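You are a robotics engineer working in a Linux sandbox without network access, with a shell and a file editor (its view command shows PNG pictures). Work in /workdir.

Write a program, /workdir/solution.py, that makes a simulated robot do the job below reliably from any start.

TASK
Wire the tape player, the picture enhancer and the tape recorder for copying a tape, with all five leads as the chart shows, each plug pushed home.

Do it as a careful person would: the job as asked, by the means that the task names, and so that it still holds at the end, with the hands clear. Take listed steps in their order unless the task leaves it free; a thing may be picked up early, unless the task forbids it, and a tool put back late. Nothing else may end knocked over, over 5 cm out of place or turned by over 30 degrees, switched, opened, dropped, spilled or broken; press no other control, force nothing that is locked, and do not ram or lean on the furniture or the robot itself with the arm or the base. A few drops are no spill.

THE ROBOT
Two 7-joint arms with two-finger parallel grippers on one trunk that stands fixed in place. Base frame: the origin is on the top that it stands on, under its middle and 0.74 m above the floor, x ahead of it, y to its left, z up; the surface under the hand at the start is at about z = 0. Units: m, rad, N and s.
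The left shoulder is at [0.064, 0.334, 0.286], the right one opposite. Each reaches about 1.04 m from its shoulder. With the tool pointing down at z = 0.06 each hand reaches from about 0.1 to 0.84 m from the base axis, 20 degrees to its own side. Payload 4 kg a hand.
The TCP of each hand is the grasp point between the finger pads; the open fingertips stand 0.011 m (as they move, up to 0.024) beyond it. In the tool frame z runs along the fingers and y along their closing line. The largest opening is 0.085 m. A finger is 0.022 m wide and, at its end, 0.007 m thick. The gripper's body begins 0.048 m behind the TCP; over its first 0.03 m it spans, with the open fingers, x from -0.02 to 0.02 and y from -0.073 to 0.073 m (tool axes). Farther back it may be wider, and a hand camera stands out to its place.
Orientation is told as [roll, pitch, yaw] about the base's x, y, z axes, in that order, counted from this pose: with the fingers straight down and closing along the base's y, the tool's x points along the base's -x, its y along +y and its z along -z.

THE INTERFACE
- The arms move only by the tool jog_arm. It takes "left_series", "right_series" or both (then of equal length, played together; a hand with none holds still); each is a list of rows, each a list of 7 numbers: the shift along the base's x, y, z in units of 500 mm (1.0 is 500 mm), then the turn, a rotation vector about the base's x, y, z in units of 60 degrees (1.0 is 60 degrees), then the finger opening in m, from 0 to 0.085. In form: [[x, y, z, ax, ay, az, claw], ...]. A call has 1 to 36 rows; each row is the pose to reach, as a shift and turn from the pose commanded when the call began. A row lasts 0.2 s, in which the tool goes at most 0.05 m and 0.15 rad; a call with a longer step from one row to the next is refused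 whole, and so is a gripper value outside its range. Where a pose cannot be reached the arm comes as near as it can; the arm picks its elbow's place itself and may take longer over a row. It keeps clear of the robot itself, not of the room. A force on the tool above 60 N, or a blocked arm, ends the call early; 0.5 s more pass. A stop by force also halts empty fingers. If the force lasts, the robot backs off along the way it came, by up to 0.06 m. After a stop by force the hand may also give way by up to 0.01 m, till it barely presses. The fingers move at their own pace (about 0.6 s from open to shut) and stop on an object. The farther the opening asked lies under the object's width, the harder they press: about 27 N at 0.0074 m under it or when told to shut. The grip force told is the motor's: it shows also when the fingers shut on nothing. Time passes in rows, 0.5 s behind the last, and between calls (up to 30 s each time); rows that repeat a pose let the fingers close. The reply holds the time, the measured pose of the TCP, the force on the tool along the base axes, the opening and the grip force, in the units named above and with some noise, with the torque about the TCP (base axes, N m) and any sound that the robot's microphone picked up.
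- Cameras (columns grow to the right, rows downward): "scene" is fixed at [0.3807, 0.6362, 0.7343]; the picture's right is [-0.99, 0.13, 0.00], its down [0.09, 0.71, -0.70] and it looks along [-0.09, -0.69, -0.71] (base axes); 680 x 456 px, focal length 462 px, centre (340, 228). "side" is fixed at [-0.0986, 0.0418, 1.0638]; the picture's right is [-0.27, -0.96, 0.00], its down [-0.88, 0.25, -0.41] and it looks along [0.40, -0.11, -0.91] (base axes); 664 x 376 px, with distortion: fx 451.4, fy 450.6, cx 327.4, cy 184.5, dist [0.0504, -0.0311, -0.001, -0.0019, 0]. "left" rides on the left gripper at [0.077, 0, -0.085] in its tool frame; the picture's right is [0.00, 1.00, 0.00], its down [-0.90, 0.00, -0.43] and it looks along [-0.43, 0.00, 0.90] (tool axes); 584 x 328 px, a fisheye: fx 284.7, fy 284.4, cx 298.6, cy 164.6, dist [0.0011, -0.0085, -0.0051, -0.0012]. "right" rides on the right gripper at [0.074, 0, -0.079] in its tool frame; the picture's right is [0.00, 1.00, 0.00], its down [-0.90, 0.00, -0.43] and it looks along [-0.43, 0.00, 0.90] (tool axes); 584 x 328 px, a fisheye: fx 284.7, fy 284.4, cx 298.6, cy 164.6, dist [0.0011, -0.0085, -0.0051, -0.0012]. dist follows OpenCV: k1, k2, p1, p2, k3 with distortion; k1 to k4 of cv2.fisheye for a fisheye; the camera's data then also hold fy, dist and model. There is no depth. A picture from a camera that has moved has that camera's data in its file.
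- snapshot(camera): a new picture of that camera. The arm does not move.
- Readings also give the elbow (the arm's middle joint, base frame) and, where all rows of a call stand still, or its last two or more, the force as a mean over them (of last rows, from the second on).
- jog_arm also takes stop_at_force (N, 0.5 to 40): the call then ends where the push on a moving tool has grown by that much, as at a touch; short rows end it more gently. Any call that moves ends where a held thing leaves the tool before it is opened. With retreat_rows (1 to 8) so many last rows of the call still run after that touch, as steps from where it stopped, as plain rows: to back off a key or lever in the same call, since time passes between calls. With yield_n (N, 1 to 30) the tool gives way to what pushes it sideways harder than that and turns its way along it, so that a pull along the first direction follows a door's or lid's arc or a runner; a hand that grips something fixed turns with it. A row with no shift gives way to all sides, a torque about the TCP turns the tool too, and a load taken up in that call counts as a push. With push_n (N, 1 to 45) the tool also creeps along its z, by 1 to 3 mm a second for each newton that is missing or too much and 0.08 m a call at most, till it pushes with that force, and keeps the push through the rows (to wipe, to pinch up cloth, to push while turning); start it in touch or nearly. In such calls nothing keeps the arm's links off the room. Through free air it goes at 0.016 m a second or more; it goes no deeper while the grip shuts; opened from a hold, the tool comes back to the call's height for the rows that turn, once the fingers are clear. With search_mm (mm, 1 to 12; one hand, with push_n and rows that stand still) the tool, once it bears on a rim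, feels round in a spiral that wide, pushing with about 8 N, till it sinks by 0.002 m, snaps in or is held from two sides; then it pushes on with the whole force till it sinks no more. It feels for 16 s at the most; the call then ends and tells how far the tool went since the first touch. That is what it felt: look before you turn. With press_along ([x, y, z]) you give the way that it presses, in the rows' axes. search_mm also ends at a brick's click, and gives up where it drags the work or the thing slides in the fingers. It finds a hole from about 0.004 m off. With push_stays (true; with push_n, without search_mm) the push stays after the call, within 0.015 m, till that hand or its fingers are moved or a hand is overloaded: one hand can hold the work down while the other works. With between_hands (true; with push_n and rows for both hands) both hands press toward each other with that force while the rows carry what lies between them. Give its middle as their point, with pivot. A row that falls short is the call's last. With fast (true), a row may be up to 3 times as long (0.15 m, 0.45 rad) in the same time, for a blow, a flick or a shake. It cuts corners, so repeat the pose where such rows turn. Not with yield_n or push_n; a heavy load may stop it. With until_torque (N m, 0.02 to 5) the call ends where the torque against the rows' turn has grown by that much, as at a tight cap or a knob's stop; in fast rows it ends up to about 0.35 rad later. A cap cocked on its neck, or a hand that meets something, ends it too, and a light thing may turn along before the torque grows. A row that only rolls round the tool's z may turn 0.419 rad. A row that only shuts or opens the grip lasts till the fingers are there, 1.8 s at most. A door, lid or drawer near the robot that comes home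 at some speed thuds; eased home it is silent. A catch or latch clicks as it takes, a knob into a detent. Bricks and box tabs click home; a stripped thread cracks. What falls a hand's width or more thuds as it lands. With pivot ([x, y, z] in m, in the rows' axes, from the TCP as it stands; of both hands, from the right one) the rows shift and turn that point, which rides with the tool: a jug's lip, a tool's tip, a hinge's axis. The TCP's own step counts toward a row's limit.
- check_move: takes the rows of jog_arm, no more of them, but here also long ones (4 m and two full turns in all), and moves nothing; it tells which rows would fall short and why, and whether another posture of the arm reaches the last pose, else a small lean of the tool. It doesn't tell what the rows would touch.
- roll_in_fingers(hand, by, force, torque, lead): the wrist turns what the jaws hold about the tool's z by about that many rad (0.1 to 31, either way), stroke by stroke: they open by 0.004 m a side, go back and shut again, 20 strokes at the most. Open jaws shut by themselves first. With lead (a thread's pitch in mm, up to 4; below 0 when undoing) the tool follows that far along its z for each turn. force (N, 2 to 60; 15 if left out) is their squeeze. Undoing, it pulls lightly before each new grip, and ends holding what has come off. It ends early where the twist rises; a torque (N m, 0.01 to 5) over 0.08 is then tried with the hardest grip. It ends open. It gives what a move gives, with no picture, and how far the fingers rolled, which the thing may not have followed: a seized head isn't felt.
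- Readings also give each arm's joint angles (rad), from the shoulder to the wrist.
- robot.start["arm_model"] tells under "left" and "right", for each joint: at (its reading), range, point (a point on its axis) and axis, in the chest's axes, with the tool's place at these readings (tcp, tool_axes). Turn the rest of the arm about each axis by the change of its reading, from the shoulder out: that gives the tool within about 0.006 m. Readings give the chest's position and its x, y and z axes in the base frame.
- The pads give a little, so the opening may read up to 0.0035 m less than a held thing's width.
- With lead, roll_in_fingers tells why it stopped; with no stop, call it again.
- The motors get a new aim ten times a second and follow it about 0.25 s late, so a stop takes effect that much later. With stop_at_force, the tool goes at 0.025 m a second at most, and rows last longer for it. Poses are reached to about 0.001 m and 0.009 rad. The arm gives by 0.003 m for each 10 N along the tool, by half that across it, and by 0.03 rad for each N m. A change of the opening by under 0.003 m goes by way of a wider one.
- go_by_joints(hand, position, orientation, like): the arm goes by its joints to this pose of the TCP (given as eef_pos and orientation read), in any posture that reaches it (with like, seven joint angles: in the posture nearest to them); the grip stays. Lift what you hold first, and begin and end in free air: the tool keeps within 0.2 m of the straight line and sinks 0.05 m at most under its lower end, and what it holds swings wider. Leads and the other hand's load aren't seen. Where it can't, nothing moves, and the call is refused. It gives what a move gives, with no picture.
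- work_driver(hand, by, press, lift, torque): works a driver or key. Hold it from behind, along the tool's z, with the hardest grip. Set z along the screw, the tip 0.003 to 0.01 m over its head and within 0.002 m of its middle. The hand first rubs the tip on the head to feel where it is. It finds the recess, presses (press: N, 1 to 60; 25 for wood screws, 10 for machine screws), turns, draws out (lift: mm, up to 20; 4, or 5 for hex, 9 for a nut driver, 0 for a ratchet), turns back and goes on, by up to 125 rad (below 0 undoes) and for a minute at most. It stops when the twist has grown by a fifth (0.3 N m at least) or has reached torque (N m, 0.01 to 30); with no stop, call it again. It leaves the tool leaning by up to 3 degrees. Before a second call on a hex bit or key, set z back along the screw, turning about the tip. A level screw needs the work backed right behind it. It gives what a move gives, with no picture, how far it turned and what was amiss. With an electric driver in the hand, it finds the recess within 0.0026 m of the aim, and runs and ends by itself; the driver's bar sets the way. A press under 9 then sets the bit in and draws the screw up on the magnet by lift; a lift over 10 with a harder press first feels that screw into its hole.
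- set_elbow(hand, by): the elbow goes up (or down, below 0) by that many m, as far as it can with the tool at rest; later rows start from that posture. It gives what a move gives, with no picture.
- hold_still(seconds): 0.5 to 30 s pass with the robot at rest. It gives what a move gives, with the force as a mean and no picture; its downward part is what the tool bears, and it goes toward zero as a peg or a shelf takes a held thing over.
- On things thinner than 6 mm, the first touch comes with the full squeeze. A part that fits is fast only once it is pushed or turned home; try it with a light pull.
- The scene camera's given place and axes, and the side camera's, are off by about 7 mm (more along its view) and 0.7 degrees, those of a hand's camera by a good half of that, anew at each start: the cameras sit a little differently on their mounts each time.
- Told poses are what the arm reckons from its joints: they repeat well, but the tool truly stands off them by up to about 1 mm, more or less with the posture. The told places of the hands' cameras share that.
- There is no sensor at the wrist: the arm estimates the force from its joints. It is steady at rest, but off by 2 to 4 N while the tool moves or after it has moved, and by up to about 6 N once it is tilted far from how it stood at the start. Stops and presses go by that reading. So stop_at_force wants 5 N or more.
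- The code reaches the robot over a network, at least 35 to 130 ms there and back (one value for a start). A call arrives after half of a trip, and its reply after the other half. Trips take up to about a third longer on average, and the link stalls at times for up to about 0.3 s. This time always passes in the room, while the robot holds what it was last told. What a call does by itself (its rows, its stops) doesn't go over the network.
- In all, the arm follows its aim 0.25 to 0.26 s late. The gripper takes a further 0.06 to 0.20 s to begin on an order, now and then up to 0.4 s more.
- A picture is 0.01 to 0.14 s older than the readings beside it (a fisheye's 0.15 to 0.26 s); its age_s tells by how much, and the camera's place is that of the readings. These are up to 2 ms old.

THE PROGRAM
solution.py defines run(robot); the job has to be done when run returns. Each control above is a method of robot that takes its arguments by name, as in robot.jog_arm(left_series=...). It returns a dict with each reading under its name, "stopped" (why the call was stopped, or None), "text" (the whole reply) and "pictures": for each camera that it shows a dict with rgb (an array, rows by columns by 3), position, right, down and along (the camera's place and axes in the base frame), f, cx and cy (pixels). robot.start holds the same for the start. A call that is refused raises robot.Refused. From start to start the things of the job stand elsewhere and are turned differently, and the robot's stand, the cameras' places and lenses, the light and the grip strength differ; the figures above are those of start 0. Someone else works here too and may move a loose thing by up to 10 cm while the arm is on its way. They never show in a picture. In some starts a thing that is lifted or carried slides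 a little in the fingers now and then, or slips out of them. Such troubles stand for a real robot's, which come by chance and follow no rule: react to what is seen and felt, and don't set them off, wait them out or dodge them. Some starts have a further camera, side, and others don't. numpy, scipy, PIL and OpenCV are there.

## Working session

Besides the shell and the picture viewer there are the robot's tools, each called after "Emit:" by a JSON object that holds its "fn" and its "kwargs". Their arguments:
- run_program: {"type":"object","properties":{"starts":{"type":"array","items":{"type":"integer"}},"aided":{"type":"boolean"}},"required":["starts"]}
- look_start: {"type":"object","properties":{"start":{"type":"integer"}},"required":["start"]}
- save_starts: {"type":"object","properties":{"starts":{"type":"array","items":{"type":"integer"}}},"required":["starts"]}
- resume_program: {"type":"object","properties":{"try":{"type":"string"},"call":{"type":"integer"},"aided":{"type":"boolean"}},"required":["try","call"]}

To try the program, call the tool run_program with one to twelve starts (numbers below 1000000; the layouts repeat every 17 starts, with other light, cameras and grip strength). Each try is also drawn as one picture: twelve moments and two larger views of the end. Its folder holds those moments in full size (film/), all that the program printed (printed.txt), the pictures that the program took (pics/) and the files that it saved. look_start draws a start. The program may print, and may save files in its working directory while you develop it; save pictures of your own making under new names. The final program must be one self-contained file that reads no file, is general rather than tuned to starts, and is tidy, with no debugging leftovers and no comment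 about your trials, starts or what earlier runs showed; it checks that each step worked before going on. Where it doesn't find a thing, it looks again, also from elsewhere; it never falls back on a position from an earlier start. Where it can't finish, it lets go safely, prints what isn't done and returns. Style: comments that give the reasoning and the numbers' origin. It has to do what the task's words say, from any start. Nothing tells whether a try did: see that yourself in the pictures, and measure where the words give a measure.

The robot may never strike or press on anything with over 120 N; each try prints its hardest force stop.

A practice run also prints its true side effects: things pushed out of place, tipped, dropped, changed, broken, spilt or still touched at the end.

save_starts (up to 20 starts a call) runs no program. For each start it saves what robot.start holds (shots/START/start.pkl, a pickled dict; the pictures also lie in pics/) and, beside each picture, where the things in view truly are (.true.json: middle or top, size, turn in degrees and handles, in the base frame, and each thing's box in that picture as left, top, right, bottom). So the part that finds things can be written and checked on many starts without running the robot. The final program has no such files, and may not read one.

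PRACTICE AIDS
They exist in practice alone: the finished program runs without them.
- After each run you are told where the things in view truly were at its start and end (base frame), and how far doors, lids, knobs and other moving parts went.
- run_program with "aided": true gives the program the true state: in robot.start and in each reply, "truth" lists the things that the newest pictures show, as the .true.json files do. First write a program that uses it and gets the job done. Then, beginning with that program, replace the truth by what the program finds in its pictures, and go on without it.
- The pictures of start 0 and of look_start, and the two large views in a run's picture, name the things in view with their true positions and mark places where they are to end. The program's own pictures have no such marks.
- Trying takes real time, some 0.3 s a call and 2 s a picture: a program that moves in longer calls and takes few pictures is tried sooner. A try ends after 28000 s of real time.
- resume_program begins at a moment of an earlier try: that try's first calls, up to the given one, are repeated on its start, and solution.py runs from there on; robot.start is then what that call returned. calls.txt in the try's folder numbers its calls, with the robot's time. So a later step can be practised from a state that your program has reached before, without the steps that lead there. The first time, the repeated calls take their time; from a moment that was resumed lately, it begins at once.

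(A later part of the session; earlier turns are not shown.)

```bash
cd /workdir && cat src/60_body.py
```

```text
# ---------------------------------------------------------------------------------------------
# Moving without touching
# ---------------------------------------------------------------------------------------------

READY_GAP = 0.024      # empty hands stay nearly shut: so they are slim and hide little
JOINT_SLACK = 0.10     # rad; nearer to a joint's end the arm swings its elbow on its own
JOINT_WEIGHT = np.array([1.5, 2, 1.5, 1.5, 1, 1, 0.8])   # big joints swing more of the arm
PARKED = np.array([0, -0.15, 0, 1.25, 0, 1.8, 0])        # upper arm upright, hand 0.55 m high


class Setback(Exception):
    """A step did not work; the caller looks afresh and tries again."""


def joint_line(*corners):
    return np.concatenate([np.linspace(a, b, int(np.abs(b - a).max() / 0.04) + 2)
                           for a, b in zip(corners, corners[1:])])


class Room:
    """What the arms must keep off."""

    def __init__(self, devices, columns):
        self.devices, self.columns = devices, columns
        # The table is square to the robot and stands in a corner, with the row of devices in
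        # the middle of its 1.25 m width. The chart on its stand is right behind them.
        middle = np.mean([d.place[:2] for d in devices.values()], 0)
        self.wall = middle[1] - 0.60
        self.back = middle[0] + 0.20
        self.table = np.array([[0.0, self.wall], [self.back, middle[1] + 0.60]])
        self.seated = {}    # the sockets with a plug in them, and the way that its cable leans
        self.chart = np.array([middle[0] + 0.19, middle[1], 0.0])

    def furniture(self, points):
        """Distance from the walls (a lamp hangs high on the back one), the chart and the robot's
        own camera mast with its foot and head."""
        return np.minimum.reduce([
            points[..., 1] - self.wall, self.back - 0.15 * ramp(points[..., 2], 0.55, 0.75) - points[..., 0],
            box_distance(points - self.chart, (0.06, 0.25, 0.38)),
            box_distance(points - [-0.025, 0, 0], (0.10, 0.045, 0.115)),
            segment_distance(points, (-0.01, 0, 0.11), (-0.17, 0, 0.73)) - 0.025,
            norm(points - [-0.14, 0, 0.83]) - 0.10])

    def socket(self, socket):
        return self.devices[socket[0]].socket(socket[1])

    def front(self, socket):
        return -self.devices[socket[0]].frame[:3, 0]

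    def support(self, points):
        """The height of the table or device top that lies under each point."""
        return np.maximum.reduce([d.size[2] * d.covers(points) for d in self.devices.values()])

    def hides(self, eye, points):
        """Whether a device stands between the eye and each point."""
        hidden = np.zeros(np.shape(points)[:-1], bool)
        for device, share in itertools.product(self.devices.values(), (0.5, 1)):
            way = (share * device.size[2] - points[..., 2]) / (eye[2] - points[..., 2])
            hidden |= (way > 0) & device.covers(points + way[..., None] * (eye - points))
        return hidden

    def in_sight(self, eye, point):
        """Whether a plug at the point shows whole from the eye."""
        return self.work(point + np.outer(np.linspace(0.15, 1, 30), eye - point)).min() > 0.008

    def behind_seated_plug(self, eye, point, colour):
        return any(segment_distance(self.socket(socket) + np.outer([0.005, 0.015, 0.025], EZ), eye, point).min() < 0.009
                   for socket in CHART[colour] if socket in self.seated)

    def arches(self, points):
        """Distance from where the cables of seated plugs are likely to be. A cable rises about
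        0.065 m over its plug before it bends down; between two plugs, a short one stands as an
        arch and a long one sags."""
        curves = [np.full((4, 3), -1.0)]
        for colour, pair in CHART.items():
            tails = [self.socket(s) + PLUG_LENGTH * EZ for s in pair if s in self.seated]
            for tail, way in zip(tails, (self.seated[s] for s in pair if s in self.seated)):
                curves.append(tail + np.outer([0, 0.085, 0.085, 0], EZ) + np.outer([0, 0, 0.06, 0.08], way))
            if len(tails) == 2:
                rise = (0.17 if CABLE_LENGTH[colour] < 0.4 else 0.02) * EZ
                curves.append([tails[0], tails[0] + rise, tails[1] + rise, tails[1]])
        t = np.linspace(0, 1, 24)[:, None]
        bezier = [1, 3, 3, 1] * t ** np.arange(4) * (1 - t) ** np.arange(4)[::-1]
        return cKDTree((bezier @ np.array(curves)).reshape(-1, 3)).query(points, distance_upper_bound=0.1)[0].clip(0, 0.1)

    def work(self, points):
        """Distance from what the hands work close to: the table, the devices, the plugs that
        stand in them, and the columns on which the arms stand."""
        distances = [points[..., 2]] + [d.distance(points) for d in self.devices.values()]
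        distances += [segment_distance(points, foot, foot + 0.16 * EZ) - 0.056 for foot in self.columns]
        for foot in map(self.socket, self.seated):
            distances.append(segment_distance(points, foot, foot + (PLUG_LENGTH - 0.004) * EZ) - BARREL_RADIUS)
        return np.minimum.reduce(distances)


class Body:
    """The robot: its readings, its cameras, and moves that are checked before they are made."""

    def __init__(self, robot):
        self.robot, self.reading = robot, robot.start
        chest = pose(robot.start["chest position"], np.eye(3))   # the trunk is fixed and upright
        self.arms = {h: Arm(robot.start["arm_model"][h], chest) for h in HANDS}
        self.cameras = {h: Camera(h) for h in HANDS}
        self.opening = {h: READY_GAP for h in HANDS}
        self.first_views = [View(robot.start["pictures"][h], self.cameras[h], self.in_view(h)) for h in HANDS]
        self.told_mount = {h: np.linalg.inv(self.tool(h)) @ view.told
                           for h, view in zip(HANDS, self.first_views)}
        self.room = self.tracker = None
        self.sounds = []
        self.random = np.random.default_rng(0)

    def tool(self, hand):
        axes = Rotation.from_euler("xyz", self.reading[hand + "_orientation"]).as_matrix()
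        return pose(self.reading[hand + "_eef_pos"], axes @ FINGERS_DOWN)

    def joints(self, hand):
        return np.array(self.reading[hand + "_joint angles"])

    def gap(self, hand):
        return self.reading[hand + "_finger_gap"]

    def force(self, hand):
        return np.array(self.reading.get(hand + "_mean force", self.reading[hand + "_wrist_force"]))

    # Checks

    def shape(self, hand, q):
        """The whole arm as balls, the hand coarsely: centres for each posture, and radii."""
        arm = self.arms[hand]
        points, _, tool = arm.forward(q)
        return (np.concatenate([arm.link_centres(points), carried(tool, HAND_HULL[:, :3])], 1),
                np.r_[arm.radii, HAND_HULL[:, 3]])

    def spare(self, hand, q, other=None):
        """For each posture, the room that is left beyond a safe distance from the furniture,
        from the other arm (at posture `other`) and from the arm's own column; and the same for
        the links above the hand from the table and the devices. Below 0 the posture won't do."""
        centres, radii = self.shape(hand, q)
        links, column = len(Arm.LINKS), Arm.COLUMN
        if other is None:
            other = self.joints(OTHER[hand])
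        rival, _ = self.shape(OTHER[hand], other[None])
        moving, size = centres[:, column:], radii[column:]
        squares = (moving ** 2).sum(-1)[..., None] + (rival[0] ** 2).sum(-1) - 2 * moving @ rival[0].T
        between = np.sqrt(np.abs(squares)) - size[:, None] - radii
        own = (norm(centres[:, links - 2:, None] - centres[:, None, :column + 2])
               - radii[links - 2:, None] - radii[:column + 2])
        for distances in (between, own):   # near the columns, the hand's fine shape is checked
            distances[:, -len(HAND_HULL):, :3] += 0.03
        return np.minimum.reduce([
            (self.room.furniture(moving) - size).min(1) - 0.018,
            (self.room.work(centres[:, column:links]) - radii[column:links]).min(1) - 0.008,
            between.min((1, 2)) - 0.025, own.min((1, 2)) - 0.02,
            0.2 * (self.arms[hand].slack(q) - JOINT_SLACK)])

    def headroom(self, tools):
        """How much more than a safe height hands at these poses have over the work."""
        centres = carried(tools, HAND_HULL[:, :3])
        return (np.minimum(self.room.work(centres) - 0.04, self.room.arches(centres) - 0.02) - HAND_HULL[:, 3]).min(-1)

    def aloft(self, tool):
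        """The pose straight above this one that has a safe height."""
        raised = [shifted(tool, rise * EZ) for rise in np.arange(0.03, 0.22, 0.03)]
        return raised[np.argmax(np.r_[self.headroom(raised)[:-1] > 0, True])]

    def spare_aloft(self, hand, q, other=None):
        return np.minimum(self.spare(hand, q, other), self.headroom(self.arms[hand].forward(q)[2]))

    def clearance(self, tools, balls):
        """For hands at these poses, with their fine shape: the least distance from the work,
        and how deep they reach into the arches. The fingertips may come down onto a surface,
        so they count as 4 mm higher than they are."""
        centres = carried(tools, balls[:, :3])
        centres[..., 2] += 0.004 * (balls[:, 2] > 0.005)
        return ((self.room.work(centres) - balls[:, 3]).min(-1),
                np.maximum(balls[:, 3] + 0.005 - self.room.arches(centres), 0).max(-1))

    def rehearse(self, hand, q, paths, other=None):
        """Follows each path of poses from its posture: the least room to spare on it."""
        least = np.full(len(q), np.inf)
        q, alive = q.copy(), np.arange(len(q))
        for k in range(max(map(len, paths), default=0)):
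            alive = np.array([i for i in alive if k < len(paths[i]) and least[i] > -0.03], int)
            if not len(alive):
                break
            q[alive], left = self.arms[hand].follow(q[alive], np.array([paths[i][k] for i in alive]), 2)
            spare = np.where(left < 0.003, self.spare(hand, q[alive], other), -1)
            least[alive] = np.minimum(least[alive], spare)
        return least

    # Moves

    def jog(self, hand, path, **options):
        """Plays the poses as rows. They are told from the measured pose, so that the arm's
        small standing error is taken out as well."""
        here = self.tool(hand)
        for first in range(0, len(path), 36):
            part = path[first:first + 36]
            rows = [[*(p[:3, 3] - here[:3, 3]) / 0.5,
                     *rotvec(p[:3, :3] @ here[:3, :3].T) / np.radians(60), self.opening[hand]]
                    for p in part]
            self.reading = self.robot.jog_arm(**{hand + "_series": np.array(rows).tolist()}, **options)
            self.sounds += re.findall(r"\b(?:snap|pop)\b", " ".join(re.findall(r"heard:.*", self.reading["text"])))
            if self.reading["stopped"]:
                break
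            here = part[-1]
        return self.reading["stopped"]

    def move(self, hand, *poses, step=0.045, **options):
        """Goes through the poses on straight lines; ends at rest, ready for a picture."""
        path = steps_through([self.tool(hand), *poses], step)
        q = self.joints(hand)[None]
        # Plans keep the safe distances; the real arm may use up a part of them.
        if self.rehearse(hand, q, [path])[0] < min(self.spare(hand, q)[0] - 0.003, -0.012):
            raise Setback("the arm has no room for that move")
        stopped = self.jog(hand, path + path[-1:], **options)
        if not options and (stopped or np.abs(self.tool(hand) - path[-1]).max() > 0.03):
            raise Setback(f"the {hand} arm did not get there ({stopped})")
        return stopped

    def grip(self, hand, opening):
        self.opening[hand] = opening
        self.jog(hand, [self.tool(hand)] * 2)

    def clear_way(self, hand, line):
        """Whether the arm stays in free air on this close-set line of postures. An end that is
        itself near to something may be left or reached, no more."""
        spare = self.spare_aloft(hand, line)
        gone = np.r_[0, np.cumsum(np.abs(np.diff(line, axis=0)).max(1))]
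        allowed = np.minimum(min(0, spare[0]) * ramp(gone, 0.64, 0.32),
                             min(0, spare[-1]) * ramp(gone[-1] - gone, 0.64, 0.32))
        return (spare >= allowed - 0.003).all()

    def route(self, hand, goals):
        """Postures that lead on clear straight lines of the joints to one of the goals, the
        earlier the better."""
        arm, first = self.arms[hand], self.joints(hand)

        def clear(*corners):
            return self.clear_way(hand, joint_line(first, *corners))

        def raised(q):
            return arm.follow(q[None], shifted(arm.forward(q[None])[2][0], 0.12 * EZ), 4)[0][0]

        for goal in goals:
            if clear(goal):
                return [goal]
        for goal in goals:
            a, b = raised(first), raised(goal)
            for vias in ([a], [b], [a, b]):
                if clear(*vias, goal):
                    return vias + [goal]
        for goal in goals[:3]:
            a, b = raised(first), raised(goal)
            vias = (a + (b - a) * self.random.uniform(0.2, 0.8, (1500, 1))
                    + self.random.normal(size=(1500, 7)) * self.random.uniform(0.1, 0.8, (1500, 1)))
            vias = vias[self.spare_aloft(hand, vias) > 0.01]
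            effort = norm((vias - a) * JOINT_WEIGHT) + norm((vias - b) * JOINT_WEIGHT)
            for via in vias[np.argsort(effort)[:600:3]]:
                for corners in ([via], [a, via, b]):
                    if clear(*corners, goal):
                        return corners + [goal]
        return None

    def reach(self, hand, *goals):
        """Goes to one of these postures; the other arm makes way if it has to."""
        free = [goal for goal in goals if self.spare(hand, goal[None])[0] > -0.002]
        route = self.route(hand, free)
        if route is None or len(route) > 1:
            self.park(OTHER[hand])
            route = self.route(hand, goals)
        if route is None:
            raise Setback(f"no clear way for the {hand} arm")
        self.travel(hand, route)

    def travel(self, hand, route):
        """Takes the empty hand along a route. Rows are twice as fast as go_by_joints, but leave
        the elbow to the arm: they serve for as long as it goes a clear way, as foreseen."""
        arm = self.arms[hand]
        goal, line = route[-1], joint_line(self.joints(hand), *route)
        tools = arm.forward(line)[2]
        swings = norm(rotvec(tools[1:, :3, :3] @ tools[:-1, :3, :3].transpose(0, 2, 1)))
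        rows = np.r_[0, np.cumsum(np.maximum.reduce([norm(np.diff(tools[:, :3, 3], axis=0)) / 0.046,
                                                     np.abs(np.diff(line, axis=0)).max(1) / 0.18,
                                                     swings / 0.135]))]
        marks = np.linspace(0, rows[-1], int(rows[-1]) + 2)[1:]
        path = list(arm.forward(np.array([np.interp(marks, rows, joint) for joint in line.T]).T)[2])
        foreseen = [self.joints(hand)]
        for tool in path:
            foreseen.append(arm.follow(foreseen[-1][None], tool, 3)[0][0])
        if np.abs(np.diff(foreseen, axis=0)).max() < 0.3 and self.clear_way(hand, joint_line(*foreseen, goal)):
            for part in np.array_split(np.arange(len(path)), len(path) // 20 + 1):
                if self.jog(hand, steps_through([self.tool(hand)] + [path[i] for i in part])):
                    raise Setback(f"the {hand} arm was stopped ({self.reading['stopped']})")
                if np.abs(self.joints(hand) - foreseen[part[-1] + 1]).max() > 0.2:
                    break
            if (np.abs(self.joints(hand) - goal).max() < 0.6
                    and np.abs(self.tool(hand) - path[-1]).max() < 0.03):
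                return
            route = self.route(hand, [goal])
        self.go_by_joints(hand, route)

    def go_by_joints(self, hand, route):
        while route:
            line = np.linspace(self.joints(hand), route[0], 13)
            tools = self.arms[hand].forward(line)[2]
            way = tools[:, :3, 3]
            # Beyond its bounds the robot would take a way of its own, unchecked here.
            if (segment_distance(way, way[0], way[-1]).max() > 0.12
                    or way[:, 2].min() < min(way[0, 2], way[-1, 2]) - 0.035):
                route.insert(0, line[6])
                continue
            target = route.pop(0)
            angles = Rotation.from_matrix(tools[-1, :3, :3] @ FINGERS_DOWN).as_euler("xyz")
            try:
                self.reading = self.robot.go_by_joints(hand=hand, position=way[-1].tolist(),
                                                       orientation=angles.tolist(), like=target.tolist())
            except self.robot.Refused as refusal:
                raise Setback(f"the {hand} arm refused: {refusal}")
            if self.reading["stopped"] or np.abs(self.joints(hand) - target).max() > 0.4:
                raise Setback(f"the {hand} arm did not get there ({self.reading['stopped']})")

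    def in_view(self, hand):
        """The parts of the robot that may stand before this hand's camera, as balls."""
        fingers = hand_balls(self.gap(hand))
        own, radii = self.shape(hand, self.joints(hand)[None])
        other, _ = self.shape(OTHER[hand], self.joints(OTHER[hand])[None])
        return np.r_[np.c_[outward(self.tool(hand), fingers[:, :3]), fingers[:, 3]],
                     np.c_[own[0], radii][:len(Arm.LINKS)], np.c_[other[0], radii]]

    def view(self, hand):
        picture = self.robot.snapshot(camera=hand)["pictures"][hand]
        view = View(picture, self.cameras[hand], self.in_view(hand))
        if self.tracker:
            self.tracker.learn(view)
        return view

    def mount(self, hand):
        """The hand camera's pose in tool axes."""
        return self.told_mount[hand] @ self.cameras[hand].correction

    def park(self, hand):
        """Draws the arm up over its own column, where it is in nobody's way, if it can."""
        if np.abs(self.joints(hand) - PARKED)[:6].max() > 0.1:
            goal = np.r_[PARKED[:6], np.clip(self.joints(hand)[6], -2, 2)]
            route = self.route(hand, [goal])
            if route and np.abs(self.tool(hand) - self.arms[hand].forward(goal[None])[2][0])[:3, 2:].max() > 0.03:
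                self.travel(hand, route)

    def look_at(self, hand, target, eyes, tops=level(np.arange(0, 2 * np.pi, np.pi / 6))):
        """A picture of the target from one of the places `eyes`, the one that is nearest for
        the arm; None if it reaches none. `tops` are the ways that the picture's top may point."""
        goals, arm, now = [], self.arms[hand], self.joints(hand)
        for eye, top in itertools.product(eyes, tops):
            along = unit(target - eye)
            right = unit(np.cross(along, top))
            # The fingers hide the picture's foot, so the target is put above its middle.
            axes = np.c_[right, np.cross(along, right), along] @ turn(-0.17 * EX)
            goals.append(pose(eye, axes) @ np.linalg.inv(self.mount(hand)))
        goals = [goal for goal, spare in zip(goals, self.headroom(np.reshape(goals, (-1, 4, 4)))) if spare > 0.003]
        if not goals:
            return None
        q, left = arm.follow(np.tile(now, (len(goals), 1)), np.array(goals), 14)
        q = q[(left < 1e-3) & (self.spare(hand, q, PARKED) > 0.01)]
        if len(q) < 3:
            q = np.r_[q, arm.postures(goals)[1]]
            q = q[self.spare(hand, q, PARKED) > 0.005]
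        if not len(q):
            return None
        self.reach(hand, *q[np.argsort(norm((q - now) * JOINT_WEIGHT))[:6]])
        self.jog(hand, [self.tool(hand)])   # a picture is up to 0.26 s old
        return self.view(hand)
```

```bash
cd /workdir && cat src/70_plan.py
```

```text
# ---------------------------------------------------------------------------------------------
# Planning a carry
# ---------------------------------------------------------------------------------------------
# A plug lies flat and has to go in upright. So the fingers shut across it with the hand leaning
# back over the cable; a quarter turn forward then stands it on its pin, with the hand still
# above the device. What is held has a frame: x along the lead toward the pin, z toward the hand.
# Choices are ranked by costs, scaled so that 1 is a marked drawback.

GRIP_STATION = 0.0195   # behind the barrel's face; the pads then clear the device by 4 mm
HOVER = 0.012           # of the pin's tip over the device
LEAST_CLEARANCE = 0.003


def hold(lean, depth, reverse=False):
    """The tool's pose in the frame of what it holds. It leans toward the cable by `lean`, and
    the pads' lowest corner reaches `depth` past the lead's axis. The camera is on the pin's
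    side unless `reverse`."""
    sin, cos = np.sin(abs(lean)), np.cos(lean)
    # The pads touch the lead from `first` to `last`, counted from that corner.
    first = -depth * sin / cos
    last = min(depth * cos / max(sin, 1e-6), 2 * PAD_HALF * cos + (depth - 2 * PAD_HALF * sin) * sin / cos)
    last = depth * cos / sin if depth < 2 * PAD_HALF * sin else last
    way = 1 if lean >= 0 else -1
    x, z = np.array([cos, 0, way * sin]), np.array([way * sin, 0, -cos])
    tcp = np.array([-way * (first + last) / 2, 0, -depth]) + way * PAD_HALF * x - PAD_END * z
    return aligned(tcp, -x if reverse else x, z)


@dataclass(eq=False)
class Grasp:
    frame: np.ndarray     # of the lead, once the shutting fingers have turned it straight
    hold: np.ndarray
    station: float        # how far along the lead from the barrel's face
    gap: float            # of the fingers as they come down
    kind: tuple           # grasps of a kind are alike for the arm
    cost: float

    @property
    def tool(self):
        return self.frame @ self.hold

    @property
    def width(self):
        return 2 * (BARREL_RADIUS if self.station < BARREL_LENGTH else CABLE_RADIUS)


@dataclass(eq=False)
class Carry:
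    grasp: Grasp
    end: np.ndarray       # the frame that the lead is brought to
    cost: float
    way_in: list = None   # the tool's poses: aloft, just over the lead, and at it
    way: list = None      # ... from the lift to just over the end
    way_out: list = None  # ... and from the end back aloft
    hand: str = None
    posture: np.ndarray = None

    @property
    def path(self):
        return steps_through(self.way_in + self.way + self.way_out)


class Planner:
    """Finds the ways in which one plug, as just seen, can be carried."""

    def __init__(self, body, plug, cable, ground, whim):
        self.body, self.room = body, body.room
        self.plug, self.cable, self.ground = plug, cable, ground
        self.whim = whim   # a random part of the costs, so that a failure is not just repeated

    def grasps(self, stations, leans, skews, reversals):
        """The grasps that have room, the best of each kind. Skewed ones fit in nearer to a
        device; the flat pads turn the light plug straight as they shut."""
        found = []
        for (station, point, along), roll in itertools.product(stations, np.radians(np.arange(-150, 181, 30))):
            radius = BARREL_RADIUS if station < BARREL_LENGTH else CABLE_RADIUS
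            frame = aligned(point, along, EZ + 0.001 * EX) @ pose(0, turn(roll * EX))
            aloft = self.room.work(point) > radius + 0.003
            if roll and not aloft:
                continue
            depths = {radius - 0.0004: 0.0} | ({radius + 0.003: -0.2} if aloft else {})
            for lean, skew, reverse, depth in itertools.product(np.radians(leans), np.radians(skews), reversals, depths):
                gap = round(2 * radius + 0.010 + 0.022 * abs(np.sin(skew)), 3)
                found.append(Grasp(frame @ pose(0, turn(skew * EZ)), hold(lean, depth, reverse), station, gap,
                                   (round(station / 0.05), roll, lean, skew, reverse),
                                   4 * skew ** 2 + depths[depth] + 0.6 * (radius < BARREL_RADIUS) + 8 * station))
        own = cKDTree(self.cable)
        for gap, width in {(g.gap, g.width) for g in found}:
            group = [g for g in found if (g.gap, g.width) == (gap, width)]
            tools, balls = np.array([g.tool for g in group]), hand_balls(gap)
            clear, arch = self.body.clearance(tools, balls)
            tips = np.concatenate([b[b[:, 2] > -0.005] for b in (balls, hand_balls(width))])
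            pinch = (self.ground.distance(carried(tools, tips[:, :3])) - tips[:, 3]).min(1)
            push = np.maximum(balls[:, 3] + CABLE_RADIUS - own.query(carried(tools, balls[:, :3]))[0], 0).max(1)
            costs = (0.6 * ramp(clear, 0.005, LEAST_CLEARANCE) + 25 * arch + 60 * push
                     + 0.5 * ramp(pinch, 0.005, 0) + 4 * ramp(pinch, 0, -0.003))
            for grasp, cost, fits in zip(group, costs, clear > LEAST_CLEARANCE):
                grasp.cost += cost + self.whim * self.body.random.random() if fits else np.inf
        best = {g.kind: g for g in sorted(found, key=lambda g: -g.cost) if np.isfinite(g.cost)}
        return sorted(best.values(), key=lambda g: g.cost)

    def ends(self, socket, held):
        """The frames in which a plug that is held so can stand in the socket, and their costs."""
        foot, partner = self.room.socket(socket), PARTNER[socket]
        first = partner not in self.room.seated
        # The cable bends away from the hand. It should bend toward the lead's other socket,
        # and also toward the front while the other plug still lies there.
        best_side = heading(unit(foot - self.room.socket(partner)) - 0.5 * first * self.room.front(socket))
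        sides = np.arange(0, 2 * np.pi, np.pi / 12)
        ends = np.array([aligned(foot + GRIP_STATION * EZ, -EZ, side) for side in level(sides)])
        clear, arch = self.body.clearance(ends @ held, hand_balls(READY_GAP))
        # From a hand that is low the camera doesn't see the ring.
        costs = (25 * arch + 0.3 * ramp(clear, 0.008, 0.004) + 0.7 * (0.85 - held[0, 2])
                 + (0.5 if first else 0.15) * wrap(sides - best_side) ** 2
                 + self.whim * self.body.random.random(len(sides)))
        return ends[clear > 0.004], costs[clear > 0.004]

    def seating(self, socket, limit=3.5):
        """The best carry that ends in the socket, or None."""
        plug = self.plug
        grasps = self.grasps([(GRIP_STATION, plug.point(GRIP_STATION), plug.axis)],
                             (58, 50, 42, 32, 22, 12), (0, -12, 12, -24, 24), (False,))
        carries = [Carry(grasp, end, grasp.cost + cost) for grasp in grasps[:30]
                   for end, cost in zip(*self.ends(socket, grasp.hold)) if grasp.cost + cost < limit + self.whim]
        # Coming from the front, the plug passes no standing ones, and keeps its mate off the devices.
        over = (PIN_LENGTH[plug.colour] + HOVER) * EZ
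        before = (0.05 if PARTNER[socket] in self.room.seated else 0.09) * self.room.front(socket)
        return self.best(carries, lambda carry: [over + before, over])

    def shifting(self, socket):
        """The best carry to a place from which the plug can be seated, or None. For this the
        hand may lean any way, and take the cable where the plug is hemmed in."""
        plug, cable = self.plug, self.cable
        stations = [(behind, plug.point(behind), plug.axis) for behind in (0.013, 0.007, GRIP_STATION)]
        for i in range(2, len(cable) - 2, 2):
            point, along = cable[i].copy(), cable[i - 2] - cable[i + 2]
            if point[2] < self.room.support(point) + 0.005:
                point[2], along[2] = self.room.support(point) + CABLE_RADIUS, 0
            stations.append((PLUG_LENGTH + i * CABLE_STEP, point, unit(along)))
        grasps = self.grasps(stations, (0, -25, 25, -50, 50), (0, -25, 25), (False, True))[:60]
        for centre, axis in self.resting_places(socket) if grasps else []:
            laid = Plug(plug.colour, centre, axis)
            if Planner(self.body, laid, laid.point([0.04, 0.05]), self.ground, 0).seating(socket, 2.0) is None:
                continue
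            carries = [Carry(g, aligned(laid.point(g.station) + self.rest_height(g) * EZ, axis, EZ), g.cost)
                       for g in grasps]
            # A plug that hangs from the fingers is set down first, and its cable laid behind it.
            carry = self.best(carries, lambda c: [(0.025 + c.grasp.station) * EZ + 0.5 * (c.grasp.station - 0.013) * axis,
                                                  0.02 * EZ])
            if carry:
                return carry
        return None

    @staticmethod
    def rest_height(grasp):
        """How far above a lying plug's axis this hold ends, with the fingertips just clear."""
        corners = outward(grasp.hold, [(PAD_HALF, 0, PAD_END), (-PAD_HALF, 0, PAD_END)])
        return max(0, -corners[:, 2].min() - BARREL_RADIUS) + 0.001

    def resting_places(self, socket):
        """Free, flat places with room for the hand, that the cable can reach: (centre, axis)."""
        plug, room, partner = self.plug, self.room, PARTNER[socket]
        spots = self.ground.points[::9, ::9].reshape(-1, 3) + (BARREL_RADIUS - CABLE_RADIUS) * EZ
        spots = spots[(self.ground.freedom(spots) > 0.015) & (norm(spots - plug.centre) > 0.01)]
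        axes = np.tile(level(np.arange(0, 2 * np.pi, np.pi / 8)), (len(spots), 1))
        centres = np.repeat(spots, 16, 0)
        tails, on_table = centres - 0.025 * axes, centres[:, 2] < 0.02
        if partner in room.seated:
            # The arch takes up about 0.09 m of the cable, and the way down to the table more.
            anchor, reach = room.socket(partner), CABLE_LENGTH[plug.colour] - np.where(on_table, 0.125, 0.09)
        else:
            anchor, reach = self.cable[-1] + 0.1 * unit(self.cable[-1] - plug.centre), 1.0
        pull = (tails - anchor) * [1, 1, 0]
        free = np.minimum.reduce([self.ground.freedom(centres + ahead * axes) for ahead in (0.012, -0.005, -0.02)])
        columns = np.minimum.reduce([norm(centres - foot) for foot in room.columns])
        frames = np.tile(np.eye(4), (len(axes), 1, 1))
        frames[:, :3, 0], frames[:, :3, 1], frames[:, :3, 3] = axes, np.cross(EZ, axes), centres - 0.0065 * axes
        costs = (4 * norm(centres - plug.centre) + 0.3 * (1 - axes @ plug.axis) + 1.5 * (1 - (axes * unit(pull)).sum(1))
                 + ramp(free, 0.032, 0.018) + ramp(columns, 0.24, 0.12) + ramp(room.furniture(centres), 0.16, 0.06)
                 + ramp(norm(pull), 0.14, 0.07) + (2.0 if plug.colour == "white" else 0.3) * ~on_table
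                 + self.whim * self.body.random.random(len(axes)))
        order = np.argsort(costs)
        order = order[((free > 0.016) & (norm(pull) < reach))[order]][:1200]
        if not len(order):
            return
        costs[order] += np.min([self.drawback(socket, frames[order], lean) for lean in np.radians((55, 40, 25))], 0)
        for _ in range(8):
            best = order[costs[order].argmin()]
            yield centres[best], axes[best]
            costs += 10 * (norm(centres - centres[best]) + 0.08 * norm(axes - axes[best]) < 0.06)

    def drawback(self, socket, frames, lean):
        """A quick estimate of what it costs to seat plugs that lie in these frames."""
        body, held = self.body, hold(lean, BARREL_RADIUS)
        ends, end_costs = self.ends(socket, held)
        # The plug may settle a little off, so the hand needs its room with some to spare.
        tools = frames @ hold(lean, -0.01)
        clear, arch = body.clearance(tools, hand_balls(READY_GAP + 0.02))
        reach = np.full(len(frames), 9.0)
        for hand, arm in body.arms.items() if len(ends) else []:
            index, q = arm.postures(ends @ held)
            wrists, span = arm.wrist(tools), arm.span(tools)
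            free = np.minimum(norm((wrists - body.arms[OTHER[hand]].points[0])[:, :2]) - 0.07, self.room.furniture(wrists))
            reach = np.minimum(reach, end_costs[index[body.spare(hand, q, PARKED) > 0.005]].min(initial=9)
                               + 3 * (ramp(span, 0.33, 0.28) + ramp(span, 0.66, 0.72) + ramp(free, 0.12, 0.07)))
        return 3 * ramp(clear, 0.018, 0) + 25 * arch + reach

    def lay_out(self, carry, hand, stops):
        """The carry with its poses for this hand; None if there is no room on the way.
        `stops` are the last places that it passes, counted from its end."""
        carry, grasp, body = replace(carry, hand=hand), carry.grasp, self.body
        near, last = shifted(grasp.tool, 0.025 * grasp.frame[:3, 2]), carry.end @ grasp.hold
        off = shifted(last, 0.02 * carry.end[:3, 2] - 0.03 * last[:3, 2])
        carry.way_in, carry.way_out = [body.aloft(near), near, grasp.tool], [last, off, body.aloft(off)]
        for way, gap in ((carry.way_in, grasp.gap), (carry.way_out, READY_GAP)):
            if body.clearance(steps_through(way, 0.008), hand_balls(gap))[0].min() < LEAST_CLEARANCE:
                return None

        # The lead is tipped the short way and turned about the upright, both at once.
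        start, arrival = grasp.frame[:3, 3], carry.end[:3, 3] + stops[0]
        whole = Rotation.from_matrix(carry.end[:3, :3] @ grasp.frame[:3, :3].T)
        spin = wrap(2 * np.arctan2(*whole.as_quat()[2:])) * EZ
        tip = rotvec(turn(-spin) @ whole.as_matrix())
        ahead = np.array([min(grasp.station, GRIP_STATION) + a for a in (0.006, -0.007, -0.02)])
        held = np.c_[inward(grasp.hold, np.outer(ahead, EX)), [0.006] * 3]
        balls = np.r_[hand_balls(grasp.width), held]
        shares = np.linspace(0, 1, 7)
        for height in np.unique(np.maximum(max(start[2] + 0.025, arrival[2] - 0.02), [0, 0.10, 0.125, 0.16, 0.19])):
            a, b = np.r_[start[:2], height], np.r_[arrival[:2], max(height, arrival[2])]
            frames = [pose(a + s * (b - a), turn(s * spin) @ turn(s * tip) @ grasp.frame[:3, :3]) for s in shares]
            carry.way = [frame @ grasp.hold for frame in frames + [shifted(carry.end, stops[1])]]
            if body.arms[hand].span(carry.way).min() < 0.285:
                continue
            clear, arch = body.clearance(steps_through(carry.way, 0.012, 0.08), balls)
            if clear.min() > 0.008:
                carry.cost += 10 * arch.max() + 5 * max(height - 0.125, 0)
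                return carry
        return None

    def best(self, carries, stops):
        """Of the carries that an arm can make from end to end in one posture, the best."""
        body, postures, best = self.body, {}, None
        carries = sorted(carries, key=lambda c: c.cost)

        def ends(carry):
            return ((carry.grasp.kind, shifted(carry.grasp.tool, 0.05 * EZ)),
                    (tuple(np.round((carry.end @ carry.grasp.hold)[:3] * 25).ravel()), carry.end @ carry.grasp.hold))

        for first in range(0, len(carries), 16):
            batch = carries[first:first + 16]
            if best and batch[0].cost > best.cost - 0.4:
                break
            for hand, arm in body.arms.items():
                new = {key: tool for carry in batch for key, tool in ends(carry) if (hand, key) not in postures}
                if new:
                    index, q = arm.postures(list(new.values()))
                    fits = body.spare(hand, q, PARKED) > -0.005
                    postures.update({(hand, key): q[fits & (index == i)] for i, key in enumerate(new)})
                laid_out = [self.lay_out(carry, hand, stops(carry)) for carry in batch
                            if all(len(postures[hand, key]) for key, _ in ends(carry))]
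                tries = [(carry, q) for carry in laid_out if carry for q in postures[hand, carry.grasp.kind]]
                if not tries:
                    continue
                paths = {carry: carry.path for carry in {carry for carry, _ in tries}}
                q, _ = arm.follow(np.array([q for _, q in tries]), np.array([c.way_in[0] for c, _ in tries]), 4)
                spares = body.rehearse(hand, q, [paths[carry] for carry, _ in tries], PARKED)
                efforts = norm((q - body.joints(hand)) * JOINT_WEIGHT)
                for (carry, _), posture, spare, effort in zip(tries, q, spares, efforts):
                    cost = carry.cost + 0.08 * effort + 0.6 * ramp(spare, 0.025, 0)
                    if spare > 0 and (best is None or cost < best.cost):
                        best = replace(carry, cost=cost, posture=posture)
        return best
```

```bash
cd /workdir && cat src/80_job.py; cat exp/dev.py exp/lim.py exp/e6.py; cat lg.sh ed.py
```

```text
# ---------------------------------------------------------------------------------------------
# The job
# ---------------------------------------------------------------------------------------------

# From the middle of the row outward: so no finished lead hangs over a socket that is still
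# empty, and the hand, which ends up on the outer side, meets no standing plug.
ORDER = [("player", "VIDEO OUT"), ("enhancer", "IN"), ("recorder", "VIDEO IN"), ("enhancer", "OUT"),
         ("player", "SOUND 2"), ("recorder", "SOUND 1"), ("player", "SOUND 1"), ("recorder", "SOUND 2"),
         ("player", "PAUSE"), ("recorder", "PAUSE")]
MOST_TRIES = 10        # for each socket


class Job:
    def __init__(self, robot):
        self.body, self.room = Body(robot), None
        self.sighted = {colour: [] for colour in CHART}   # free plugs, roughly, as last seen
        self.tries = dict.fromkeys(ORDER, 0)

    # Looking

    def find_devices(self):
        body, views = self.body, list(self.body.first_views)
        for hand in HANDS:
            body.grip(hand, READY_GAP)
        for pan in (0.3, -0.6, 0.3, None):
            devices = {name: fit_device(name, [ring for view in views for ring in find_rings(view, size[2])])
                       for name, (size, _) in DEVICES.items()}
            if all(devices.values()):
                break
            if pan is None:
                raise Setback("not all three devices were found")
            for hand in HANDS:   # back and up from where they start, the hands meet nothing
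                tool = body.tool(hand)
                goal = pose(tool[:3, 3] + [-0.035, 0, 0.02], turn(pan * EX) @ tool[:3, :3])
                body.jog(hand, steps_through([tool, goal, goal]))
                views.append(body.view(hand))
        self.room = body.room = Room(devices, [arm.points[0] * [1, 1, 0] for arm in body.arms.values()])
        body.tracker = Tracker(body.cameras, devices)
        for view in views:
            body.tracker.learn(view)

    def note_plugs(self, view, colours):
        for colour in colours:
            for plug in spot_plugs(view, colour, self.room):
                same = [p for p in self.sighted[colour] if norm(p.centre - plug.centre) < 0.03]
                self.forget(plug, 0.03)
                self.sighted[colour].append(max(same + [plug], key=lambda p: p.match))

    def forget(self, plug, within):
        self.sighted[plug.colour] = [p for p in self.sighted[plug.colour] if norm(p.centre - plug.centre) > within]

    def survey(self, ahead, aside, colours):
        """Looks down on a part of the table, counted from the middle of the enhancer."""
        target = self.room.devices["enhancer"].frame[:3, 3] + [ahead, aside, 0]
        eyes = [np.array([x, target[1] - share * aside, z]) for share in (0, 0.2) for z in (0.38, 0.44)
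                for x in np.clip(target[0] + np.array([-0.04, 0.04]), 0.22, 0.4)]
        view = self.body.look_at("left" if aside > 0 else "right", target, eyes, (EX, -EX))
        if view:
            self.note_plugs(view, colours)

    def close_views(self, guess):
        """Two pictures from either side of the plug: a cable shows its height only across it."""
        along, target = level(heading(guess.axis)), guess.point(0.03)
        hands = HANDS if target[1] + 0.15 * along[1] > 0 else HANDS[::-1]
        views, sides = [], (-20, 20)
        for _ in range(2):
            spares = (sides[0] + 12, sides[1] - 12, sides[0] - 15, sides[1] + 15)
            for distances, hand, angles in itertools.product(((0.2, 0.25), (0.31, 0.37)), hands, (sides, spares)):
                view = None
                for distance in distances:
                    eyes = [target + distance * unit(turn(angle * along) @ EZ + slant * along)
                            for angle in np.radians(angles) for slant in (-0.3, 0, 0.3)]
                    view = view or self.body.look_at(hand, target, [e for e in eyes if self.room.in_sight(e, guess.centre)])
                if view:
                    views.append(view)
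                    sight = view.eye - target
                    sides = np.degrees(np.arctan2(sight @ np.cross(along, EZ), sight[2])) + np.array([-40, 40])
                    break
        return views

    def find_plug(self, socket):
        """A free plug of the socket's lead, measured from close by, with the pictures. If both
        are free it takes the one at the socket's end of the lead."""
        colour, here, there = LEAD_OF[socket], self.room.socket(socket), self.room.socket(PARTNER[socket])
        side = np.sign(here[1] - there[1])
        parts = [(ahead, aside * side) for ahead, aside in (
            (-0.17, 0.2), (-0.17, -0.2), (-0.1, 0.42), (-0.1, -0.42), (0, 0.12), (0, -0.12),
            (-0.3, 0.1), (-0.3, 0.5), (-0.3, -0.5), (0.03, 0.4), (0.03, -0.4))]
        for _ in range(30):
            guess = max(self.sighted[colour], default=None, key=lambda p: min(p.match, 0.5) + side * (
                0.03 * p.axis[1] + 0.3 * np.clip(p.centre[1] - (here[1] + there[1]) / 2, -0.3, 0.3)))
            if guess is None or (guess.match < LEAST_MATCH and len(parts) > 7):
                if not parts:
                    break
                self.survey(*parts.pop(0), [colour])
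                continue
            self.forget(guess, 0.05)
            views = self.close_views(guess)
            plug = locate_plug(views, colour, guess.centre, self.room) if len(views) == 2 else None
            if plug:
                self.forget(plug, 0.05)
                self.sighted[colour].append(plug)
                if norm(plug.centre - guess.centre) < 0.06 and abs(plug.axis @ unit(views[0].eye - views[1].eye)) < 0.7:
                    return settled(plug, self.room), views
        raise Setback(f"no free {colour} plug was found")

    def is_home(self, view, socket):
        height = height_in_socket(view, LEAD_OF[socket], self.room.socket(socket))
        return height is not None and height < 0.002

    def review(self):
        """Looks at every plug that was seated; one that is no longer home is to do again."""
        self.body.sounds.clear()
        for name, device in self.room.devices.items():
            doubtful = [socket for socket in self.room.seated if socket[0] == name]
            for swing in (0, 0.5, -0.5):
                if not doubtful:
                    break
                target = np.mean([self.room.socket(socket) for socket in doubtful], 0) + 0.015 * EZ
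                eyes = [target + distance * unit(rise * EZ - level(device.place[2] + swing + more))
                        for distance in (0.2, 0.24) for rise in (0.7, 1.1) for more in (-0.2, 0, 0.2)]
                hand = "left" if target[1] > 0 else "right"
                view = self.body.look_at(hand, target, eyes) or self.body.look_at(OTHER[hand], target, eyes)
                doubtful = [socket for socket in doubtful if not (view and self.is_home(view, socket))]
            for socket in doubtful:
                self.unseat(socket)

    def unseat(self, socket):
        del self.room.seated[socket]
        colour = LEAD_OF[socket]
        self.sighted[colour].append(Plug(colour, self.room.socket(socket) + 0.015 * EZ, -EZ, 1.0))

    # Handling

    def get_ready(self, carry):
        """Brings the hand aloft over the lead, in a posture that lasts through the carry."""
        body, hand = self.body, carry.hand

        def hindered():
            return body.rehearse(hand, body.joints(hand)[None], [carry.path])[0] < -0.003

        if body.rehearse(hand, carry.posture[None], [carry.path])[0] < 0.003:
            body.park(OTHER[hand])
        body.reach(hand, carry.posture)
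        if hindered():
            body.park(OTHER[hand])
        if hindered():
            body.go_by_joints(hand, body.route(hand, [carry.posture]))
        if hindered():
            raise Setback(f"the {hand} arm has no room for the carry")

    def take(self, carry, plug):
        body, hand, grasp = self.body, carry.hand, carry.grasp
        body.opening[hand] = grasp.gap
        body.move(hand, *carry.way_in[:2], step=0.025)
        view = body.view(hand)
        if view.shows(plug.point([0, 0.02])).all():
            again = refine_plug([view], plug, lying=True)
            if again.match < 0.5 * LEAST_MATCH or norm(again.centre - plug.centre) > 0.005:
                raise Setback("the plug is not where it was measured")
        # A cable is so thin that the fingertips have to graze what it lies on.
        goal = shifted(grasp.tool, -0.001 * (grasp.station > BARREL_LENGTH) * grasp.frame[:3, 2])
        body.move(hand, goal, step=0.004, stop_at_force=9)
        if norm((body.tool(hand) - goal)[:3, 3]) > 0.0035:
            raise Setback("the fingers came down on something")
        body.grip(hand, 0.0)
        self.check_hold(carry)

    def check_hold(self, carry):
        gap = self.body.gap(carry.hand)
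        least = 0.0112 if carry.grasp.station < BARREL_LENGTH else 0.0008   # the pads give a little
        if not least < gap < carry.grasp.width + 0.002:
            raise Setback(f"the fingers, {1000 * gap:.1f} mm apart, do not hold the lead as they should")

    def push_home(self, carry, socket):
        """Pushes the held plug in until it snaps."""
        body, hand = self.body, carry.hand
        body.view(hand)   # the rings, from close by, set the socket's place right
        shift = self.room.socket(socket) + GRIP_STATION * EZ - carry.end[:3, 3]
        if norm(shift) > 0.01:
            raise Setback("the device has moved")
        over, home = shifted(carry.way[-1], shift), shifted(carry.way_out[0], shift)
        body.move(hand, over)
        heard = len(body.sounds)
        body.move(hand, shifted(home, -0.008 * EZ), step=0.002, stop_at_force=15)
        for options in ({"push_n": 16, "search_mm": 5}, {"push_n": 24}):
            if "snap" not in body.sounds[heard:]:
                body.jog(hand, [body.tool(hand)] * 2, press_along=[0, 0, -1], **options)
        if "snap" not in body.sounds[heard:]:
            raise Setback("the plug did not snap in")

    def carry_out(self, carry, plug, socket=None):
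        """Makes the carry: into the socket, or else onto its resting place. After a mishap it
        lays the lead back where it was."""
        body, hand = self.body, carry.hand
        self.get_ready(carry)
        gone = []
        try:
            self.take(carry, plug)
            for part in (carry.way[:1], carry.way[1:-1], carry.way[-1:]):
                gone += part
                body.move(hand, *part, step=0.025)
                self.check_hold(carry)
            if socket:
                self.push_home(carry, socket)
            else:
                body.move(hand, carry.way_out[0], step=0.004, stop_at_force=7)
        except Setback:
            self.lay_back(carry, gone)
            raise
        if socket:
            self.room.seated[socket] = -carry.end[:3, 2]
        body.grip(hand, READY_GAP)
        body.move(hand, carry.way_out[1], step=0.015)
        view = body.view(hand) if socket else None
        body.move(hand, carry.way_out[2])
        if socket and not self.is_home(view, socket):
            self.unseat(socket)
            raise Setback("the plug does not stand home")

    def lay_back(self, carry, gone):
        body, hand = self.body, carry.hand
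        if gone and body.gap(hand) > 0.0008:
            reached = np.argmin([np.abs(tool - body.tool(hand)).max() for tool in gone])
            body.jog(hand, steps_through([body.tool(hand), *gone[reached::-1], carry.way_in[1]], 0.02))
            body.jog(hand, steps_through([body.tool(hand), carry.grasp.tool], 0.004), stop_at_force=7)
        body.grip(hand, max(READY_GAP, carry.grasp.gap))
        body.jog(hand, steps_through([body.tool(hand), body.aloft(body.tool(hand))], 0.02))

    def advance(self, socket):
        """Seats a plug in the socket, or moves it to where that can be done next time."""
        plug, views = self.find_plug(socket)
        tries = self.tries[socket]
        planner = Planner(self.body, plug, trace_cable(views, plug, self.room), Ground(views, plug, self.room),
                          0.3 * max(0, tries - 2))
        seating = planner.seating(socket)
        shifting = planner.shifting(socket) if seating is None or tries % 4 == 0 else None
        carry = shifting or seating
        if carry is None:
            raise Setback(f"no way to take the {plug.colour} plug where it lies")
        self.carry_out(carry, plug, None if shifting else socket)
        self.forget(plug, 0.05)
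        # The plug at the other end is drawn along once the cable is taut.
        end = carry.end[:3, 3]
        reach = CABLE_LENGTH[plug.colour] - (0 if shifting else 0.12)
        for other in self.sighted[plug.colour]:
            pull = (end - other.centre) * [1, 1, 0]
            other.centre = other.centre + unit(pull) * max(0, norm(pull) - reach)
        if shifting:
            axis = carry.end[:3, 0]
            self.sighted[plug.colour].append(Plug(plug.colour, end + (carry.grasp.station - 0.013) * axis, axis, 1.0))

    def work(self):
        self.find_devices()
        for aside in (-0.36, -0.15, 0.36, 0.15):
            self.survey(-0.17, aside, CHART)
        reviewed = True
        while True:
            left = [s for s in ORDER if s not in self.room.seated and self.tries[s] < MOST_TRIES]
            if not left and reviewed:
                return
            try:
                reviewed = not left or "pop" in self.body.sounds
                if reviewed:
                    self.review()
                else:
                    # A socket that gives trouble waits, as other moves may free its lead.
                    socket = min(left, key=lambda s: ORDER.index(s) + 0.4 * self.tries[s])
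                    self.tries[socket] += 1
                    self.advance(socket)
            except Setback as setback:
                print(f"Setback: {setback}.")


def run(robot):
    job = Job(robot)
    try:
        job.work()
        for hand in HANDS:
            job.body.park(hand)
    except Setback as setback:
        print(f"Stopped: {setback}.")
    undone = [socket for socket in ORDER if job.room is None or socket not in job.room.seated]
    for device, label in undone:
        print(f"Not done: the {LEAD_OF[device, label]} lead is not in the {device}'s {label}.")
    if not undone:
        print("All ten plugs are home.")


# ======================= development harness (not part of the program) =======================
import pickle, time, traceback, builtins
np.set_printoptions(precision=4,suppress=True,linewidth=170)
LOG=None; SPY=None
def print(*a):
    builtins.print(*a,file=LOG,flush=True)
class Spy:
    def __init__(s,robot):
        s.r=robot; s.Refused=robot.Refused; s.start=dict(robot.start); s.n=0; s.last=s.start; s.f=open('log.pkl','wb'); s.verbose=False; s.tag=''; s.truth=[]; s.t0=time.time()
        pickle.dump(('start',0,{},s.start),s.f)
    def note(s,kind,**kw): pickle.dump(('note',s.n,kind,kw),s.f); s.f.flush()
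    def __getattr__(s,name):
        def call(**kw):
            if time.time()-s.t0>LIMIT: raise TimeoutError()
            r=getattr(s.r,name)(**kw); s.n+=1
            if name=='snapshot':
                r['tag']=s.tag; s.truth=r.get('truth',[]); r['seated']=dict(s.job.room.seated) if s.job.room else {}
            elif name!='check_move':
                s.last=r
                h=kw.get('hand') or ('left' if 'left_series' in kw else 'right')
                extra=[l for l in r['text'].split('\n') if not any(k in l for k in ('chest','allow a turn','time:','left_','right_','so far'))]
                print('   ' if extra else '      ','#%d %.1f'%(s.n,r['time']),s.tag,name[:3],h,r[h+'_eef_pos'],'F',r.get(h+'_mean force',r[h+'_wrist_force']),'gap',r[h+'_finger_gap'],*extra)
            pickle.dump((name,s.n,kw,r if name=='snapshot' else {k:v for k,v in r.items() if k!='pictures'}),s.f); s.f.flush()
            return r
        return call
def desc(c): return 'none' if c is None else '%s roll %d lean %d skew %d rev %d st %.3f side %d to %s cost %.2f'%(c.hand,round(np.degrees(c.grasp.kind[1])),round(np.degrees(c.grasp.kind[2])),round(np.degrees(c.grasp.kind[3])),c.grasp.kind[4],c.grasp.station,round(np.degrees(heading(c.end[:3,2]+c.end[:3,0]))),c.end[:3,3].round(3),c.cost)
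def hook(cls,name,before=None,after=None):
    old=getattr(cls,name)
    def new(self,*a,**k):
        tag=SPY.tag; SPY.tag=name
        try:
            if before: before(self,*a,**k)
            r=old(self,*a,**k)
            if after: after(self,r,*a,**k)
            return r
        finally: SPY.tag=tag
    setattr(cls,name,new)
def found(job,r,socket):
    p=r[0]; T=[t for t in SPY.truth if t['name']==p.colour+' plug']; t=min(T,key=lambda t:norm(t['centre']-p.centre),default=None)
    print(' PLUG #%d'%SPY.n,p.centre,'head %d tilt %d match %.2f'%(np.degrees(heading(p.axis)),np.degrees(np.arcsin(p.axis[2])),p.match),*(['err',((p.centre-t['centre'])*1000).round(1),'yaw',t['yaw'],'tilt',t.get('tilt')] if t else []))
    SPY.note('plug',socket=socket,plug=vars(p),seated=dict(job.room.seated),tries=job.tries[socket])
for n in ('survey','close_views','review','get_ready','take','push_home','lay_back'): hook(Job,n)
hook(Job,'close_views',lambda j,g:(print('  guess #%d'%SPY.n,g.colour,g.centre,'head %d match %.2f'%(np.degrees(heading(g.axis)),g.match)),SPY.note('guess',plug=dict(vars(g)))))
hook(Job,'find_plug',None,found)
hook(Job,'advance',lambda j,s:print('== #%d t%.0f'%(SPY.n,SPY.last['time']),LEAD_OF[s],s,j.tries[s]))
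hook(Job,'carry_out',lambda j,c,p,s=None:print(' SEAT' if s else ' SHIFT',desc(c)))
hook(Job,'is_home',lambda j,v,s:print('  home #%d'%SPY.n,s,height_in_socket(v,LEAD_OF[s],j.room.socket(s))))
hook(Job,'work',lambda j:setattr(SPY,'job',j))
real_run=run
def run(robot):
    global LOG,SPY
    LOG=open('log.txt','w'); SPY=Spy(robot)
    try: real_run(SPY)
    except Exception: print(traceback.format_exc()); builtins.print(traceback.format_exc()[-200:])
    builtins.print('seated',len(SPY.job.room.seated),'tries',list(SPY.job.tries.values()),'wall %.0f'%(time.time()-SPY.t0))
LIMIT=900

def work(self):
    SPY.job=self; b=self.body; self.find_devices(); room=self.room
    S=SPY.start; n=[k for k in range(20) if np.allclose(pickle.load(open(f'/workdir/shots/{k}/start.pkl','rb'))['pictures']['scene']['position'],S['pictures']['scene']['position'])]
    n=n[0] if n else (34 if room.devices['player'].place[0]<0.45 else 33); print('START',n)
    col,dev,g,way={0:('green','recorder',([0.272,-0.182],102),[(0.21,-0.26,150),(0.20,-0.36,180),(0.21,-0.5,200),(0.21,-0.58,200)]),
      17:('green','recorder',([0.374,-0.51],-70),[(0.33,-0.515,-110),(0.23,-0.50,-150),(0.21,-0.42,-180),(0.21,-0.25,-200)]),
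      34:('green','recorder',([0.272,-0.182],102),[(0.22,0.0,102)]),
      16:('white','player',([0.448,0.45],85),[(0.35,0.42,130),(0.25,0.36,160),(0.22,0.22,180),(0.22,0.0,200)]),
      33:('white','player',([0.448,0.45],85),[(0.35,0.47,120),(0.2,0.56,130)]),
      13:('white','recorder',([0.423,-0.426],-75),[(0.3,-0.46,-100),(0.25,-0.46,-100)]),
      3:('green','recorder',([0.451,-0.544],-75),[(0.33,-0.56,-100),(0.27,-0.54,-100)])}[n]
    self.survey(-0.17,np.sign(g[0][1])*0.3,[]); self.survey(-0.17,np.sign(g[0][1])*0.15,[])
    guess=Plug(col,np.r_[g[0],0.0065],level(np.radians(g[1])))
    views=self.close_views(guess); plug=settled(locate_plug(views,col,guess.centre,room),room)
    pl=Planner(b,plug,trace_cable(views,plug,room),Ground(views,plug,room),0)
    G=pl.grasps([(0.01,plug.point(0.01),plug.axis)],(0,-25,25),(0,),(False,True)); best=None
    for gr in G:
        near=shifted(gr.tool,0.025*EZ); W=[aligned([x,y,0.0115],level(np.radians(a)),EZ)@gr.hold for x,y,a in way]
        for h,arm in b.arms.items():
            c=Carry(gr,None,0,[b.aloft(near),near,gr.tool],[shifted(gr.tool,0.005*EZ)]+W,[W[-1],b.aloft(W[-1])],h)
            q=arm.postures([c.way_in[0]])[1]
            if len(q):
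                sp=b.rehearse(h,q,[c.path]*len(q),PARKED); c.posture=q[sp.argmax()]
                m=min(sp.max(),b.clearance(c.path,hand_balls(0.013))[0].min()*3)
                if best is None or m>best[0]: best=m,c
    print('best',best[0],best[1].hand,best[1].grasp.kind); c=best[1]; h=c.hand
    b.park(OTHER[h]); b.reach(h,c.posture); b.opening[h]=c.grasp.gap; b.move(h,*c.way_in[:2]); b.move(h,c.way_in[2],step=0.004,stop_at_force=9); b.grip(h,0); f0=b.force(h)
    P=steps_through([b.tool(h)]+c.way,0.012,0.1)
    for i,p in enumerate(P):
        b.jog(h,[p]); F=b.force(h)-f0; o=''
        if i%4==0 or i==len(P)-1:
            T=SPY.snapshot(camera='scene')['truth']+SPY.snapshot(camera=h)['truth']; o=[(t['centre'],t['yaw']) for t in T if t['name'].endswith(dev)][:1]
        print('P',i,b.tool(h)[:2,3].round(3),'F %.0f'%norm(F),b.gap(h),o)
    b.grip(h,0.024); b.jog(h,steps_through([b.tool(h),b.aloft(b.tool(h))])); self.survey(-0.17,np.sign(g[0][1])*0.27,[])
    print('P end',[(t['centre'],t['yaw']) for t in SPY.truth if t['name'].endswith(dev)],room.devices[dev].place)
Job.work=work
#!/bin/bash
# lg.sh run start : short log
grep -v '^      \|^  File\|^    [a-z^~]\|^Traceback' /workdir/runs/$(printf %03d $1)_start$2/log.txt | sed 's/  */ /g' | cut -c1-${3:-190}
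import re
def sub(f,a,b,n=1):
    f=f if '/' in f else __import__('glob').glob('/workdir/src/'+f+'*')[0]
    s=open(f).read(); assert s.count(a)>=1,('missing',a[:70]); assert n!=1 or s.count(a)==1,('many',a[:70]); open(f,'w').write(s.replace(a,b))
def between(f,a,b,new):
    """replaces from a up to (not including) b"""
    f=f if '/' in f else __import__('glob').glob('/workdir/src/'+f+'*')[0]
    s=open(f).read(); i=s.index(a); j=len(s) if b is None else s.index(b,i+1); open(f,'w').write(s[:i]+new+s[j:])
```

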